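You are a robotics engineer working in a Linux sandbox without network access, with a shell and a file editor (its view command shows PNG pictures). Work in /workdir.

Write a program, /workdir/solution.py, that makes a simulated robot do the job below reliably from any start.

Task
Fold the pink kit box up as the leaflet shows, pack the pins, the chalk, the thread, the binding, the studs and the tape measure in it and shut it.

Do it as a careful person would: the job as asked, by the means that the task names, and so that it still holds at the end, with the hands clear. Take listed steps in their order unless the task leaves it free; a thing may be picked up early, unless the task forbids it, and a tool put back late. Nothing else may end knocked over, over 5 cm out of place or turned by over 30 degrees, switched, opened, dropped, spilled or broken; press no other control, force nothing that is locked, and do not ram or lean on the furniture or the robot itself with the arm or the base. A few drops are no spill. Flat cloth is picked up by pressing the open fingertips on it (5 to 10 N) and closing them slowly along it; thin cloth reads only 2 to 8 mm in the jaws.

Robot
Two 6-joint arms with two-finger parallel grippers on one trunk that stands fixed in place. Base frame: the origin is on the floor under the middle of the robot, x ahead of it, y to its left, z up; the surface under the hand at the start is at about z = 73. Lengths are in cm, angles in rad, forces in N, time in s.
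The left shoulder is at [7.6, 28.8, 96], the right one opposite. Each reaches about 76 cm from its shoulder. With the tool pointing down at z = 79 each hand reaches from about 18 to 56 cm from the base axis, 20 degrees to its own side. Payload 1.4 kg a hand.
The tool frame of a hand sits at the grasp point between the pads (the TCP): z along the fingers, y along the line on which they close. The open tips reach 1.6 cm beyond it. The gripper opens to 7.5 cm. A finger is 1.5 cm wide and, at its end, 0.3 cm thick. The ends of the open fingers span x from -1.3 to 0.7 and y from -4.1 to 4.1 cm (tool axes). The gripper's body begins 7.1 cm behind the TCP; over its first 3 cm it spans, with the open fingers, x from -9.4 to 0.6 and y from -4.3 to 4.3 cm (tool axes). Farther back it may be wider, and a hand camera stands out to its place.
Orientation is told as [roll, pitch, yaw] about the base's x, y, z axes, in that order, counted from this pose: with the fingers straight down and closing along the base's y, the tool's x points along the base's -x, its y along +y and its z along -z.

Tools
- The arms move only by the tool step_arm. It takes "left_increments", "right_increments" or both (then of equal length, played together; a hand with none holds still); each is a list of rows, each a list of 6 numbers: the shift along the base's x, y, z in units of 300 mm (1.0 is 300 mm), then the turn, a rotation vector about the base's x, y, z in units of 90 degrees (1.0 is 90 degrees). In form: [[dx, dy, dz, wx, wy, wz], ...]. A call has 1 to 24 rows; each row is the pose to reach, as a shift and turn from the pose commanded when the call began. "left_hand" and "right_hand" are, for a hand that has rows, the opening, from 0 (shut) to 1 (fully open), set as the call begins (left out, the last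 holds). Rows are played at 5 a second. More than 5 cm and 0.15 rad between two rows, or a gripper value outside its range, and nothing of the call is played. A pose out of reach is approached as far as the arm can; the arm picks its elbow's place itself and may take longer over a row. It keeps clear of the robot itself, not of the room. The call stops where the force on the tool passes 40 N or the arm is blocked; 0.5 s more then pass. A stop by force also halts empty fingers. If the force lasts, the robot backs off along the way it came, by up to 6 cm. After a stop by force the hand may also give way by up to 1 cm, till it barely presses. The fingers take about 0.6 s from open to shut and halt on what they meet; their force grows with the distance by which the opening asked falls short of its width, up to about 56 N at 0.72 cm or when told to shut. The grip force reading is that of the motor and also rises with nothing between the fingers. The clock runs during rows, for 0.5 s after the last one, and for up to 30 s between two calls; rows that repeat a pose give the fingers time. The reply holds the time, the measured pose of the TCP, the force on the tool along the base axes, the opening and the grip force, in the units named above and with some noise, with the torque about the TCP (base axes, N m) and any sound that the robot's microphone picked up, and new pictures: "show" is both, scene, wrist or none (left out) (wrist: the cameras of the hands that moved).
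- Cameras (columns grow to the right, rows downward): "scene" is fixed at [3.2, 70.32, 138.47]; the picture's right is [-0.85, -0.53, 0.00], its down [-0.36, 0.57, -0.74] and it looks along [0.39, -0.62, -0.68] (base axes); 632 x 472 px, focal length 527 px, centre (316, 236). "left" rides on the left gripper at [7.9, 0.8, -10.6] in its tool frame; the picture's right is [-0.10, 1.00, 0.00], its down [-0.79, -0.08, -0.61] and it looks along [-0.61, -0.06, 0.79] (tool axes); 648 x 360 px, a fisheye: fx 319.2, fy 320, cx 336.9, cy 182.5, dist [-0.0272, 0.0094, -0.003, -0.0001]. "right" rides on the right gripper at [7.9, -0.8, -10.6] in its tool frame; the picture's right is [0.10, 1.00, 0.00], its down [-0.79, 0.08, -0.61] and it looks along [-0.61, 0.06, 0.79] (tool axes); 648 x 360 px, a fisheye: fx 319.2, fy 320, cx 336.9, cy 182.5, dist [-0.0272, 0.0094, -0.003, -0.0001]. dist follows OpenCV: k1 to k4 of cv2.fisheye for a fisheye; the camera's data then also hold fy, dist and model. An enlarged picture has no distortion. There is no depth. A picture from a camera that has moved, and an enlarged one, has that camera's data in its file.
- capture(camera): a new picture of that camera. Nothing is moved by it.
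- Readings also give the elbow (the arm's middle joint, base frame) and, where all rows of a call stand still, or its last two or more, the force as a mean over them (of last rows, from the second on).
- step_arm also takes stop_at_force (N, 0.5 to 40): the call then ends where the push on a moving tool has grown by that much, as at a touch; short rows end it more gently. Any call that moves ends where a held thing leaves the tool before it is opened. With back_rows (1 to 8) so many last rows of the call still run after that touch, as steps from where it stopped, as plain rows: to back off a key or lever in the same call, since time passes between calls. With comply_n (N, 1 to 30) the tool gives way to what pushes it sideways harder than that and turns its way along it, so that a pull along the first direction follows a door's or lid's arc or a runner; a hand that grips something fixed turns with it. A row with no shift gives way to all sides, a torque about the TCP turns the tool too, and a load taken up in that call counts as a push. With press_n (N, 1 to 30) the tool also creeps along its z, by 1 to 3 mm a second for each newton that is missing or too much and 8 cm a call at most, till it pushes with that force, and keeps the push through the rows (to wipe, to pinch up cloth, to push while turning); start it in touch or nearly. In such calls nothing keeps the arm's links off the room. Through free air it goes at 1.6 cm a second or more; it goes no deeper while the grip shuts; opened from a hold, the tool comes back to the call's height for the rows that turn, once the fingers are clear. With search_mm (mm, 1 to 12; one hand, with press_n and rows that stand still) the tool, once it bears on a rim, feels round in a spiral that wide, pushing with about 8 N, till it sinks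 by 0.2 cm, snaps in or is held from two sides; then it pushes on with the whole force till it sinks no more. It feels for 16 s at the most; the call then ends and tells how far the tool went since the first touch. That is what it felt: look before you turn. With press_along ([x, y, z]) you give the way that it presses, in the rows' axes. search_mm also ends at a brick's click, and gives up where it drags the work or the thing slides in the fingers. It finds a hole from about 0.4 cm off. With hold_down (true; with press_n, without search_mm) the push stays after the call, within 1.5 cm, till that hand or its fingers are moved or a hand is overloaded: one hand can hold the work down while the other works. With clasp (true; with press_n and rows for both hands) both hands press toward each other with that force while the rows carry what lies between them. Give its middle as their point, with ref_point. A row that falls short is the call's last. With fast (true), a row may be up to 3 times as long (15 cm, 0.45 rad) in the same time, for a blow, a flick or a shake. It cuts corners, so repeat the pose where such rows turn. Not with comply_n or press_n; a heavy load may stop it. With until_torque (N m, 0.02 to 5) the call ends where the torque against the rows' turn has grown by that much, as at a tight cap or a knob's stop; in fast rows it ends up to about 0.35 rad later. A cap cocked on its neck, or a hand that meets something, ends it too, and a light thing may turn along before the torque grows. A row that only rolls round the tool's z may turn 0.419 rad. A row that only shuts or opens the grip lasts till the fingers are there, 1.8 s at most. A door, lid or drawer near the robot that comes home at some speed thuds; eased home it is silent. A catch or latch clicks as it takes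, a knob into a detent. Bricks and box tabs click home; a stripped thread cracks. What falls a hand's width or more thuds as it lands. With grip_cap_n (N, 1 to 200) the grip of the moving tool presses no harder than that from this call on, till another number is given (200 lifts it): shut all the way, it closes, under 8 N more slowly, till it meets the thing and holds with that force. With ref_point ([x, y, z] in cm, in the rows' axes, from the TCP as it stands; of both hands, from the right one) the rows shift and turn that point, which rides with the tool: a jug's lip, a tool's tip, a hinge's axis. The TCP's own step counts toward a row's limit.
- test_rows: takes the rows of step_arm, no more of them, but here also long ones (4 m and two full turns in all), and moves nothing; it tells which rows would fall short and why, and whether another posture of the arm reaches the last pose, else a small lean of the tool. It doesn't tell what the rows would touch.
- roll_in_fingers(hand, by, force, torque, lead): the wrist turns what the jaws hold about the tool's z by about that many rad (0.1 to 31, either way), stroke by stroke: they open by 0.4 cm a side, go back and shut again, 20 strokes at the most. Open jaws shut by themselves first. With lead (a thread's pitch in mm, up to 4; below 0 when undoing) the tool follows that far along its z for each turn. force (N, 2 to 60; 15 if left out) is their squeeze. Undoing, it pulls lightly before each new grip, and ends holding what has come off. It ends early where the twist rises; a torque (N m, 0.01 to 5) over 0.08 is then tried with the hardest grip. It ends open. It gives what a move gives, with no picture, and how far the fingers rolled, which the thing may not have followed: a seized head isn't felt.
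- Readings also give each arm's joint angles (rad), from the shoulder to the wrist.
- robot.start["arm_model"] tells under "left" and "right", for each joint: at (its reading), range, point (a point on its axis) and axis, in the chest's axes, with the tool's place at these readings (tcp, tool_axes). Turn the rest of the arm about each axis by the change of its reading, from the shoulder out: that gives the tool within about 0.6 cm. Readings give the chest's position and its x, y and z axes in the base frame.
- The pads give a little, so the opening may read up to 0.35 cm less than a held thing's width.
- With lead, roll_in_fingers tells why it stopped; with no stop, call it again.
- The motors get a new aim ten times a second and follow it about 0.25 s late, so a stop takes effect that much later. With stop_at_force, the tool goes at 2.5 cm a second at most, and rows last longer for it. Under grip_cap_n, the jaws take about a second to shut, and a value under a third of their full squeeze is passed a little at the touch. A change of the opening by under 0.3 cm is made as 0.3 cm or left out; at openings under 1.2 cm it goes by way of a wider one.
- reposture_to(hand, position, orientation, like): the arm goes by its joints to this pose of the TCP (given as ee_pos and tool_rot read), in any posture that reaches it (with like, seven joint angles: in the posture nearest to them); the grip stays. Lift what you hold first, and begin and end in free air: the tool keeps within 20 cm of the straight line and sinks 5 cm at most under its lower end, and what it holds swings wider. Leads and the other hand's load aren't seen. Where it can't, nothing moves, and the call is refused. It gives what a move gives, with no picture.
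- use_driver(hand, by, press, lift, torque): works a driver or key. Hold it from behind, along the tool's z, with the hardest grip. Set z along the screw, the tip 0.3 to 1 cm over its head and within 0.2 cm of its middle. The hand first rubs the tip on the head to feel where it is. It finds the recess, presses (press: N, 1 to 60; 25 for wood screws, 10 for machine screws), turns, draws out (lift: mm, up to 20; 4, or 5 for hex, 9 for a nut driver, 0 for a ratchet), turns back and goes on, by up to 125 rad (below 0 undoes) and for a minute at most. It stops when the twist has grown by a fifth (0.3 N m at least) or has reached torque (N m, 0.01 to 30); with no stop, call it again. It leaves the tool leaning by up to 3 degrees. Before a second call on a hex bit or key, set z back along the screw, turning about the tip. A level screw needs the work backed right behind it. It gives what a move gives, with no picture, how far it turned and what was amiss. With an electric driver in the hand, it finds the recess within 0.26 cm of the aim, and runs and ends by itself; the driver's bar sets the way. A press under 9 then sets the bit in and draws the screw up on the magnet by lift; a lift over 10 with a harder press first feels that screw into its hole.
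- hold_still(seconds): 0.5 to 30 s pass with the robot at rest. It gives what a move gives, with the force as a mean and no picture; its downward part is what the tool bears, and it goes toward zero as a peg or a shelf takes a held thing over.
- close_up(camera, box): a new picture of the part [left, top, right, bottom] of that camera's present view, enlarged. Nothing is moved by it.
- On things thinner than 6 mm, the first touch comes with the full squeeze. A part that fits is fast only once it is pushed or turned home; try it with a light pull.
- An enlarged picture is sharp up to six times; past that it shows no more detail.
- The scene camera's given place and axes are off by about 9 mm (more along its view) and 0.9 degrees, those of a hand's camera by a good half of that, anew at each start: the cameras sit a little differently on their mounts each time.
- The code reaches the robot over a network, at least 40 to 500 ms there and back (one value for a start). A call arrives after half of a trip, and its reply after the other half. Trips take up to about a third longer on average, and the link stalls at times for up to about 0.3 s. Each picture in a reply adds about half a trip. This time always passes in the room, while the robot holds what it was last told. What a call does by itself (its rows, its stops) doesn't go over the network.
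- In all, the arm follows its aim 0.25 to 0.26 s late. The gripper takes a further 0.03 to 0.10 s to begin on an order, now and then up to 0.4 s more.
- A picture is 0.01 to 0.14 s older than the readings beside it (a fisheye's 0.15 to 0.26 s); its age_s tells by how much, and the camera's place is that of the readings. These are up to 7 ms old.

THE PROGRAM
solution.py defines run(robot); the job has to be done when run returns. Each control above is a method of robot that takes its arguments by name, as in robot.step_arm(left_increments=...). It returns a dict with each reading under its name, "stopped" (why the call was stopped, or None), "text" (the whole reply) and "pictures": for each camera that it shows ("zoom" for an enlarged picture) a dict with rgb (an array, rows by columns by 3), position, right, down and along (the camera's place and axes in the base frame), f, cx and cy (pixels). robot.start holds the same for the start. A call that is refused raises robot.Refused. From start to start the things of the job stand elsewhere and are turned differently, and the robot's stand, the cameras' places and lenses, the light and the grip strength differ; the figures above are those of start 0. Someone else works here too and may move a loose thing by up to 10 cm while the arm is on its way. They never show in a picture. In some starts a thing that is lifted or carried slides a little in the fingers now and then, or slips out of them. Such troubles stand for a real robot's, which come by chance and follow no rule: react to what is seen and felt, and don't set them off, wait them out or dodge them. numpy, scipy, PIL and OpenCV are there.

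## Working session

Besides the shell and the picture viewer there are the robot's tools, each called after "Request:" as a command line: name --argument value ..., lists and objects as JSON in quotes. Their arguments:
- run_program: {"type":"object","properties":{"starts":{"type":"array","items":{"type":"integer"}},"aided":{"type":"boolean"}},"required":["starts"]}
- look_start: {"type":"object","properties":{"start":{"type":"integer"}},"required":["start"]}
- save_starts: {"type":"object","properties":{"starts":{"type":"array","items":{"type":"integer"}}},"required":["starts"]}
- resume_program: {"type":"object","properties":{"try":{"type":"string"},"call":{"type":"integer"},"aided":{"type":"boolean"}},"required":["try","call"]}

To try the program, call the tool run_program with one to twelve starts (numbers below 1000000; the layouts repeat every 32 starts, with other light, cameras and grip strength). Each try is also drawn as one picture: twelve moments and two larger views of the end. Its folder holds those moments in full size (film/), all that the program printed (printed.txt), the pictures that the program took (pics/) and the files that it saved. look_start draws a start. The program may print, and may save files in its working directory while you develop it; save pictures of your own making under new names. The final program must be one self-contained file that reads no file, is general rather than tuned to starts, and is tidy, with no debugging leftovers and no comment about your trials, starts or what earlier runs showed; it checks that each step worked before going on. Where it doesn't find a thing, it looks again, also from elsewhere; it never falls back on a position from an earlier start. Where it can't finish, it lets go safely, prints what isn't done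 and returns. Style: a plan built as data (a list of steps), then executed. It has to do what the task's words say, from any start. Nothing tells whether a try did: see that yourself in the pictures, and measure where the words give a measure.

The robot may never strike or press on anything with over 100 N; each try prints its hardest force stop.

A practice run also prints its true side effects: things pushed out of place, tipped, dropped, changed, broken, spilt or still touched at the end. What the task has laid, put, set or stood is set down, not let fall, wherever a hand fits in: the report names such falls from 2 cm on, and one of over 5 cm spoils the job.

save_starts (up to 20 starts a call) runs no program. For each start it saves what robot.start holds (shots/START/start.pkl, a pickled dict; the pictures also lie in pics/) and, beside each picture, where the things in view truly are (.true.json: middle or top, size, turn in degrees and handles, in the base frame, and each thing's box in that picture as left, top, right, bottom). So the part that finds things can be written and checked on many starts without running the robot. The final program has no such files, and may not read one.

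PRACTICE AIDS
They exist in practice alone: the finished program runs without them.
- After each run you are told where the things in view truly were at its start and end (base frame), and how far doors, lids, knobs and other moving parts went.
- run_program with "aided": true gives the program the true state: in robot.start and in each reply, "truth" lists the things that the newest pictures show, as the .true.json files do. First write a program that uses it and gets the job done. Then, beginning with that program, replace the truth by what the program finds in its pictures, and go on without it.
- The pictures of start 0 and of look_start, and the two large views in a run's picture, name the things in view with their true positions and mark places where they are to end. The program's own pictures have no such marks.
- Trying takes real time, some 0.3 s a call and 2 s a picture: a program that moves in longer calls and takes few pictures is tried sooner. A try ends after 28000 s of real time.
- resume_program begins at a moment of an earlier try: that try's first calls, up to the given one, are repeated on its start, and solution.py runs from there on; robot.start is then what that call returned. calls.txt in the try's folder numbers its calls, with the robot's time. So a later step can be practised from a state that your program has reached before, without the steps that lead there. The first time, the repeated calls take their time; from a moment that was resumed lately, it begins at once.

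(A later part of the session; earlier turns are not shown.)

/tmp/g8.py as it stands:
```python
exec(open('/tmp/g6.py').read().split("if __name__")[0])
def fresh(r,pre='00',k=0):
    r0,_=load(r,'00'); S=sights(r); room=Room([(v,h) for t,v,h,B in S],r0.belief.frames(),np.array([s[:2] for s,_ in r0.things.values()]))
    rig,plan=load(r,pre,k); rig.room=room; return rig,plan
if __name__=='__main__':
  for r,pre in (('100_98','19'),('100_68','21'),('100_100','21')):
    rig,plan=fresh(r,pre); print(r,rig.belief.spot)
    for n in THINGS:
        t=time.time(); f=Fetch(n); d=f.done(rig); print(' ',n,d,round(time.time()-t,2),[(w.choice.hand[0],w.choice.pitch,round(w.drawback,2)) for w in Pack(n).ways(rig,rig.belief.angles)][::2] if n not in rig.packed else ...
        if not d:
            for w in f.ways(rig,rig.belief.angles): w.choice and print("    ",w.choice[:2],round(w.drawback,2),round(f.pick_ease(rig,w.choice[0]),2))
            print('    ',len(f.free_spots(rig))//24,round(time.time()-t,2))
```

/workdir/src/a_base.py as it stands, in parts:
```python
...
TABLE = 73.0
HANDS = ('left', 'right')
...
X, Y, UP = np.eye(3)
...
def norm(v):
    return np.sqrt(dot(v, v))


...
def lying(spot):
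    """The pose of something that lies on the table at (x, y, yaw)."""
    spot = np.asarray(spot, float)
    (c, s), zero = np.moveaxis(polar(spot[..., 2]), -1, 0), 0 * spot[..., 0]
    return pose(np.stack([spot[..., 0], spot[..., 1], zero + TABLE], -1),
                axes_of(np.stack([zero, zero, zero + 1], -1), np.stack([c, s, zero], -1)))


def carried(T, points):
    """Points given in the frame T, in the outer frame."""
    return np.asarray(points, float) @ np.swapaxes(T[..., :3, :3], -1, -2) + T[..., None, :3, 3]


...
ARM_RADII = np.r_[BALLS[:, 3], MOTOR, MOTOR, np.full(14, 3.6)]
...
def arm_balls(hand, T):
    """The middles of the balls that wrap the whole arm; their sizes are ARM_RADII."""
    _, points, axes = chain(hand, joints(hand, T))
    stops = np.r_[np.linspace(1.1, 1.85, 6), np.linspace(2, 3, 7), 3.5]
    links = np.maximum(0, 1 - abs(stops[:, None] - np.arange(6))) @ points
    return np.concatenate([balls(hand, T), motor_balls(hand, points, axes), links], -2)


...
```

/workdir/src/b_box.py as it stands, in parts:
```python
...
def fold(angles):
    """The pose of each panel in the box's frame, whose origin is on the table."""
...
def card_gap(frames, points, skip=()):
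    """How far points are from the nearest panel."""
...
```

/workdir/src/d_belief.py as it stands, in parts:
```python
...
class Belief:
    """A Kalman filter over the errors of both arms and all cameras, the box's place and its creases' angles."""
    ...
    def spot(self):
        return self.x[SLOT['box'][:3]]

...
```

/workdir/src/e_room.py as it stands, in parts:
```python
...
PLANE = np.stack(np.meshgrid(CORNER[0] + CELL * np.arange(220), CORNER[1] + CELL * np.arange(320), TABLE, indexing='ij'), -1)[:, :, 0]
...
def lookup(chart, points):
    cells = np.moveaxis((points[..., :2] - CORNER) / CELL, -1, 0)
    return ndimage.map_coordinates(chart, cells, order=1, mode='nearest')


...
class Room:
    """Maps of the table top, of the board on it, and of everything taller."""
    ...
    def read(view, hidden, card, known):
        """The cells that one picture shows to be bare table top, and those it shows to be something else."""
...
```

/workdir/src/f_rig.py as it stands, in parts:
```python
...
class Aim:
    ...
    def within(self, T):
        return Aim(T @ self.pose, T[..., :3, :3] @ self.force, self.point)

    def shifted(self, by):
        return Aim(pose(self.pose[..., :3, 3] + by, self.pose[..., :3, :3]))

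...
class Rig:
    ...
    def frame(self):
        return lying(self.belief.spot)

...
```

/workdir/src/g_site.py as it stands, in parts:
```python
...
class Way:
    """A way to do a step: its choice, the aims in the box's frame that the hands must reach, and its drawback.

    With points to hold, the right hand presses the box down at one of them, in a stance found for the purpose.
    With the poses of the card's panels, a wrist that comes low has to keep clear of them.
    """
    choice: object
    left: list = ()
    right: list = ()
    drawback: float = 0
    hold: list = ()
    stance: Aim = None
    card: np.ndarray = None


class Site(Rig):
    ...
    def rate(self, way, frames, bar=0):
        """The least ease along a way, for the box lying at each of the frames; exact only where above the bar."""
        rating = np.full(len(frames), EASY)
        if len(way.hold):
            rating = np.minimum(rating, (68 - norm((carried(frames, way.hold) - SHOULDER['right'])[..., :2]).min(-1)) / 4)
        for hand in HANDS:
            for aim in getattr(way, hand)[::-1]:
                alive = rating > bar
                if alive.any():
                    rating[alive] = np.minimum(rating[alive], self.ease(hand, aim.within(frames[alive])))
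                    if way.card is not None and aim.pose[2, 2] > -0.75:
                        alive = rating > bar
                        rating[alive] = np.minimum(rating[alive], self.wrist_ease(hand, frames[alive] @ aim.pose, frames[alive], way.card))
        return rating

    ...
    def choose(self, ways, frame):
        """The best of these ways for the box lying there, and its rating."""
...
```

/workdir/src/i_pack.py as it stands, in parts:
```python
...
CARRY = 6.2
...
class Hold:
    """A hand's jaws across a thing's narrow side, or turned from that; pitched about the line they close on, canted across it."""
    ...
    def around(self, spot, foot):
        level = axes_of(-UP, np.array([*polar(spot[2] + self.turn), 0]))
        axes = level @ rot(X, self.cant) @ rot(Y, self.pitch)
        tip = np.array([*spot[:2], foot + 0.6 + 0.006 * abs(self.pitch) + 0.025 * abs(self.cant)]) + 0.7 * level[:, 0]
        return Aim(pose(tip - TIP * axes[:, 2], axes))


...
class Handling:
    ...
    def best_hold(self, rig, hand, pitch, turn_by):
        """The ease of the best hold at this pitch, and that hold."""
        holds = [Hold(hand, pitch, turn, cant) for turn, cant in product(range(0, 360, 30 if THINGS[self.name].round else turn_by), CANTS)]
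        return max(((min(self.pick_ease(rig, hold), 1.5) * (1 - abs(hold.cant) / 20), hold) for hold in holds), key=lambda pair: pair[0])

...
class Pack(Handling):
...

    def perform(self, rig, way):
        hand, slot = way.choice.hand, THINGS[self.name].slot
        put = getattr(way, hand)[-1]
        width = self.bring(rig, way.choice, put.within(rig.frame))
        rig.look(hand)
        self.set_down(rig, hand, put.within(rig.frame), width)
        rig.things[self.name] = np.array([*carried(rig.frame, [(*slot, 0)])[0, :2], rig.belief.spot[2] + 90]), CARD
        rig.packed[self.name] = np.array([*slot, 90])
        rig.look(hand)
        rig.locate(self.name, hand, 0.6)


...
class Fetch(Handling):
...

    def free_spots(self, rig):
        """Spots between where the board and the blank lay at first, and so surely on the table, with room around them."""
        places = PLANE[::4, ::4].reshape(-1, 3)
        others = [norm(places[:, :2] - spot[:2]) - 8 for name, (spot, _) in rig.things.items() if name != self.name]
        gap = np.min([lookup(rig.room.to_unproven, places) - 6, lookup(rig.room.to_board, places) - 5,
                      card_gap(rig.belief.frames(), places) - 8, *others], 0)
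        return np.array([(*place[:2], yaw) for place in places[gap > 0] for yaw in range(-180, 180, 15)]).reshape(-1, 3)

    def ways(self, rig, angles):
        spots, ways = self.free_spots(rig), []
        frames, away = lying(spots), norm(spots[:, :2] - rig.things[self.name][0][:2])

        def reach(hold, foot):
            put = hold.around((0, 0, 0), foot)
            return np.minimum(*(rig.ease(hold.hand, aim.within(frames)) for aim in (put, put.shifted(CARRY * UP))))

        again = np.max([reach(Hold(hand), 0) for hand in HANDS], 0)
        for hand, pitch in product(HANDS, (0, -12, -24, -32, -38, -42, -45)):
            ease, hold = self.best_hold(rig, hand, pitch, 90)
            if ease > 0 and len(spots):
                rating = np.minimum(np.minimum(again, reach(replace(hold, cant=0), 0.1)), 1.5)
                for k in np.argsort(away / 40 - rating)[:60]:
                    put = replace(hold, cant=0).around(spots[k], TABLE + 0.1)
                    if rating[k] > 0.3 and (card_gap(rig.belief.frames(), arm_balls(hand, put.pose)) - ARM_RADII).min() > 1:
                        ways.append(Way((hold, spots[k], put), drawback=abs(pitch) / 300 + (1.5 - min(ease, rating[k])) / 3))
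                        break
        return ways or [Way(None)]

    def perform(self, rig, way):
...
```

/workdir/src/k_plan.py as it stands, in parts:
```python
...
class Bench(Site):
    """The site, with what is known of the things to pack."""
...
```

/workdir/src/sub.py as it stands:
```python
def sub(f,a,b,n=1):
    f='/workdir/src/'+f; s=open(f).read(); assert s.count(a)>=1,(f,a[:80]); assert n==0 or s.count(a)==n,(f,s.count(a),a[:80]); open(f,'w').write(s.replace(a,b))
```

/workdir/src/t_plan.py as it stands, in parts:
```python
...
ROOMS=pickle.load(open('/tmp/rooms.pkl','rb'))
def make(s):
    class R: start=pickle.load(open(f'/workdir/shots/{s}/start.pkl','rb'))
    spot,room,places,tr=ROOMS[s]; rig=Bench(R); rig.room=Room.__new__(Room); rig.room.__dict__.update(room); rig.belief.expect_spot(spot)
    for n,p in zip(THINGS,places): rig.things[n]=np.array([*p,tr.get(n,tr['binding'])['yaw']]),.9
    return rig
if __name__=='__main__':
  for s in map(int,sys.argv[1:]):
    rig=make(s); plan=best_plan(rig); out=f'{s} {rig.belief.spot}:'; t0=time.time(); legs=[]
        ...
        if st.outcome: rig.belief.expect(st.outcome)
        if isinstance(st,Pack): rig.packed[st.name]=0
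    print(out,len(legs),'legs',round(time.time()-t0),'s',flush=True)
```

```bash
cd /workdir && cat > /tmp/e.py <<'E'
exec(open('/workdir/src/sub.py').read())
s=open('/workdir/src/i_pack.py').read(); a=s.index("    def free_spots(self"); b=s.index("    def perform(self, rig, way):\n        if not way.choice")
open('/workdir/src/i_pack.py','w').write(s[:a]+'''    def free_spots(self, rig):
        """Spots between where the board and the blank lay at first, and so surely on the table, clear of the other things."""
        places = PLANE[::4, ::4].reshape(-1, 3)
        others = [norm(places[:, :2] - spot[:2]) - 8 for name, (spot, _) in rig.things.items() if name != self.name]
        gap = np.min([lookup(rig.room.to_unproven, places) - 6, lookup(rig.room.to_board, places) - 5, *others], 0)
        return np.array([(*place[:2], yaw) for place in places[gap > 0] for yaw in range(-180, 180, 15)])

    def ways(self, rig, angles):
        spots, ways = self.free_spots(rig), []
        away = norm(spots[:, :2] - rig.things[self.name][0][:2])

        def reach(hold):
            put = hold.around((0, 0, 0), 0.1).within(lying(spots))
            return np.minimum(rig.ease(hold.hand, put), rig.ease(hold.hand, put.shifted(CARRY * UP)))

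        again = np.max([reach(Hold(hand, 0, turn)) for hand, turn in product(HANDS, (0, 180))], 0)
        for hand in HANDS:
            ease, hold = max((self.best_hold(rig, hand, pitch, 90) for pitch in (0, -12, -24, -32, -38, -42, -45)), key=lambda pair: pair[0])
            open_spots = (np.minimum(again, reach(replace(hold, cant=0))) > 1) & (ease > 0)
            while open_spots.any():
                k = np.where(open_spots, away, np.inf).argmin()
                put = replace(hold, cant=0).around(spots[k], TABLE + 0.1)
                room = np.r_[np.c_[arm_balls(hand, put.pose), ARM_RADII], [(*spots[k, :2], TABLE, 7)]]
                ways.append(Way((hold, spots[k], put), drawback=(1.5 - ease) / 4 + away[k] / 300, card=fold(angles), room=room))
                open_spots &= norm(spots[:, :2] - spots[k, :2]) > 5
        return ways or [Way(None)]

'''+s[b:])
sub('g_site.py',"""    With the poses of the card's panels, a wrist that comes low has to keep clear of them.
""","""    With the poses of the card's panels, a wrist that comes low has to keep clear of them,
    and they have to keep out of the room that is wanted: balls (x, y, z, radius) in the base frame.
""")
sub('g_site.py',"    card: np.ndarray = None\n","    card: np.ndarray = None\n    room: list = ()\n")
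sub('g_site.py',"""        for hand in HANDS:
            for aim in getattr(way, hand)[::-1]:""","""        if len(way.room):
            rating = np.minimum(rating, (card_gap(way.card, carried(np.linalg.inv(frames), way.room[:, :3])) - way.room[:, 3]).min(-1))
        for hand in HANDS:
            for aim in getattr(way, hand)[::-1]:""")
sub('t_plan.py',"        if isinstance(st,Pack): rig.packed[st.name]=0\n","        if isinstance(st,Pack): rig.packed[st.name]=0\n        if isinstance(st,Fetch):\n            w=rig.choose(st.ways(rig,rig.belief.angles),rig.frame)[1]\n            if w and w.choice: rig.things[st.name]=w.choice[1],0; out+=f'{w.choice[1]}'\n")
sub('t_plan.py',"def make(s):\n","def make(s):\n    if '_' in s:\n        G={'__name__':'x'}; exec(open('/workdir/src/t_room.py').read(),G); r,_=G['fresh'](s); rig=Bench(r.robot); rig.room=Room.__new__(Room); rig.room.__dict__.update(r.room.__dict__); rig.belief=Belief(r.belief.x,r.belief.P); rig.things=r.things; return rig\n    s=int(s)\n")
sub('t_plan.py',"for s in map(int,sys.argv[1:]):","for s in sys.argv[1:]:")
E
python3 /tmp/e.py; (sed -n '1,4p' /tmp/f4.py | head -5 | grep -v "^def loadno" ; echo "    return im[::-1,::-1]"; sed -n '/^def sights/,/return out/p' /tmp/g6.py; sed -n '/^def fresh/,/return rig,plan/p' /tmp/g8.py) > src/t_room.py; cat src/t_room.py | cut -c1-80; python3 /tmp/g8.py | sed 's/np.float64//g' | grep -v "True" | awk 'NR<14'; (python3 src/t_plan.py 100_66 100_68 > /tmp/p1.txt 2>&1 &) ; python3 src/t_plan.py 100_98 100_100; sleep 20; cat /tmp/p1.txt
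```

```text
exec(open('/workdir/src/t_state.py').read())
def draw(rig,pts=()):
    r=rig.room; im=np.zeros((*r.to_tall.shape,3),np.uint8)+40; im[r.to_edge>0]=(
    for p in pts: cv2.circle(im,tuple(((p[:2]-CORNER)/CELL)[::-1].astype(int).to
    return im[::-1,::-1]
def sights(run,until=130):
    d='/workdir/runs/'+run.replace('_','_start'); f=open(d+'/looks.pkl','rb'); o
    t0=pickle.load(open(sorted(glob.glob(d+'/state_00*'))[0],'rb'))['time']
    while True:
        try: t,b,s,dd,aa,T,S=pickle.load(f)
        except EOFError: break
        if t>t0: break
        B=Belief(*aa)
        for v,tool,h in s:
            v=View(**{**v,'rgb':cv2.imdecode(v['rgb'],1)}); hid=np.unpackbits(h)
            out.append((t,B.true_view(v,tool),hid,B))
    return out
def fresh(r,pre='00',k=0):
    r0,_=load(r,'00'); S=sights(r); room=Room([(v,h) for t,v,h,B in S],r0.belief
    rig,plan=load(r,pre,k); rig.room=room; return rig,plan
100_98 [ 22.76  72.   111.7 ]
  pins False 0.03 []
     (Hold(hand='left', pitch=-45, turn=270, cant=7), array([  56.,   14., -135.])) 0.3 0.79
     (Hold(hand='left', pitch=-45, turn=270, cant=7), array([  50.,   12., -150.])) 0.31 0.79
     (Hold(hand='left', pitch=-45, turn=270, cant=7), array([  56.,   20., -120.])) 0.32 0.79
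     (Hold(hand='left', pitch=-45, turn=270, cant=7), array([  50.,   18., -180.])) 0.32 0.79
     (Hold(hand='left', pitch=-45, turn=270, cant=7), array([  44.,   10., -120.])) 0.33 0.79
     (Hold(hand='left', pitch=-45, turn=270, cant=7), array([  52.,   24., -150.])) 0.33 0.79
     (Hold(hand='left', pitch=-45, turn=270, cant=7), array([  44.,   16., -180.])) 0.33 0.79
     (Hold(hand='left', pitch=-45, turn=270, cant=7), array([  46.,   22., -180.])) 0.34 0.79
     (Hold(hand='left', pitch=-45, turn=270, cant=7), array([  38.,    2., -165.])) 0.34 0.79
     (Hold(hand='left', pitch=-45, turn=270, cant=7), array([  38.,    8., -180.])) 0.34 0.79
     (Hold(hand='left', pitch=-45, turn=270, cant=7), array([  38.,   14., -180.])) 0.35 0.79
100_98 [33.99 25.58 11.15]: >drag(22,64,11) Pr Fo >(20,52,-1) Pr >(20,46,-1) >(32,30,83) Fo >(30,38,-151) Ea >(34,28,167) Ea Pr Ra Ro Ea >(34,40,-151) Ea >(22,82,155) Pr Fo0.9 Pr Fo >(30,50,179) Pr Fo Fe[ 52.  12. -90.] Pa >(32,8,47) Pa Pa Pa Fe[50. 20. 30.] Pa Pa >(32,6,-1) Cr Sh 11 legs 43 s
100_100 [ 31.23  17.39 -55.25]: >drag(33,19,-55) Pr0.7 !!Fold >(33,29,-97) Pr Fo Ea0.8 >(35,39,-169) Ea Pr >(29,33,173) Ra0.8 Ro0.8 Ea >(35,41,-169) Ea >(57,23,77) Pr Fo Pr Fo0.8 >(45,21,35) Pr Fo Pa Pa Fe[ 30.   0. -30.] Pa Pa Pa Pa0.9 >(33,15,11) Cr0.4 Sh0.4 8 legs 43 s
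100_66 [33.85 25.68 11.09]: >drag(36,24,11) Pr0.2 !!Fold >(32,30,89) Pr Fo >(30,38,-145) Ea >(34,34,173) Ea Pr >(32,36,-157) Ra0.6 Ro0.6 Ea0.9 Ea >(56,20,83) Pr Fo Pr >(44,24,137) >(26,30,-109) Fo0.4 >(30,50,179) Pr Fo Fe[  56.   12. -135.] Pa >(32,8,47) Pa Pa Pa Fe[46. 22. 15.] Pa Pa >(30,4,-7) Cr1.0 Sh 11 legs 46 s
100_68 [ 31.09  17.74 -54.67]: >drag(33,22,-55) Pr1.0 >drag(27,28,-55) >(29,28,-91) Fo Pr Fo0.9 >(29,40,-139) Ea >(35,40,-175) Ea Pr >(29,34,173) Ra0.7 Ro0.7 Ea >(51,26,65) Ea0.9 Pr >(57,24,77) Fo Pr Fo0.9 >(45,22,35) Pr Fo Pa Pa Fe[ 30.   0. -60.] Pa Pa Pa Pa >(33,16,11) Cr0.4 Sh0.4 10 legs 49 s
```

```bash
cd /workdir && ls && wc -l src/[a-k]_*.py
```

```text
bak
det
dev
geo.py
lk
ortho.py
pics
pt
pv
pz
runs
shots
solution.py
src
start0
   247 src/a_base.py
   135 src/b_box.py
   124 src/c_eye.py
   257 src/d_belief.py
   164 src/e_room.py
   278 src/f_rig.py
   385 src/g_site.py
   298 src/h_steps.py
   180 src/i_pack.py
   187 src/j_lid.py
   194 src/k_plan.py
  2449 total
```

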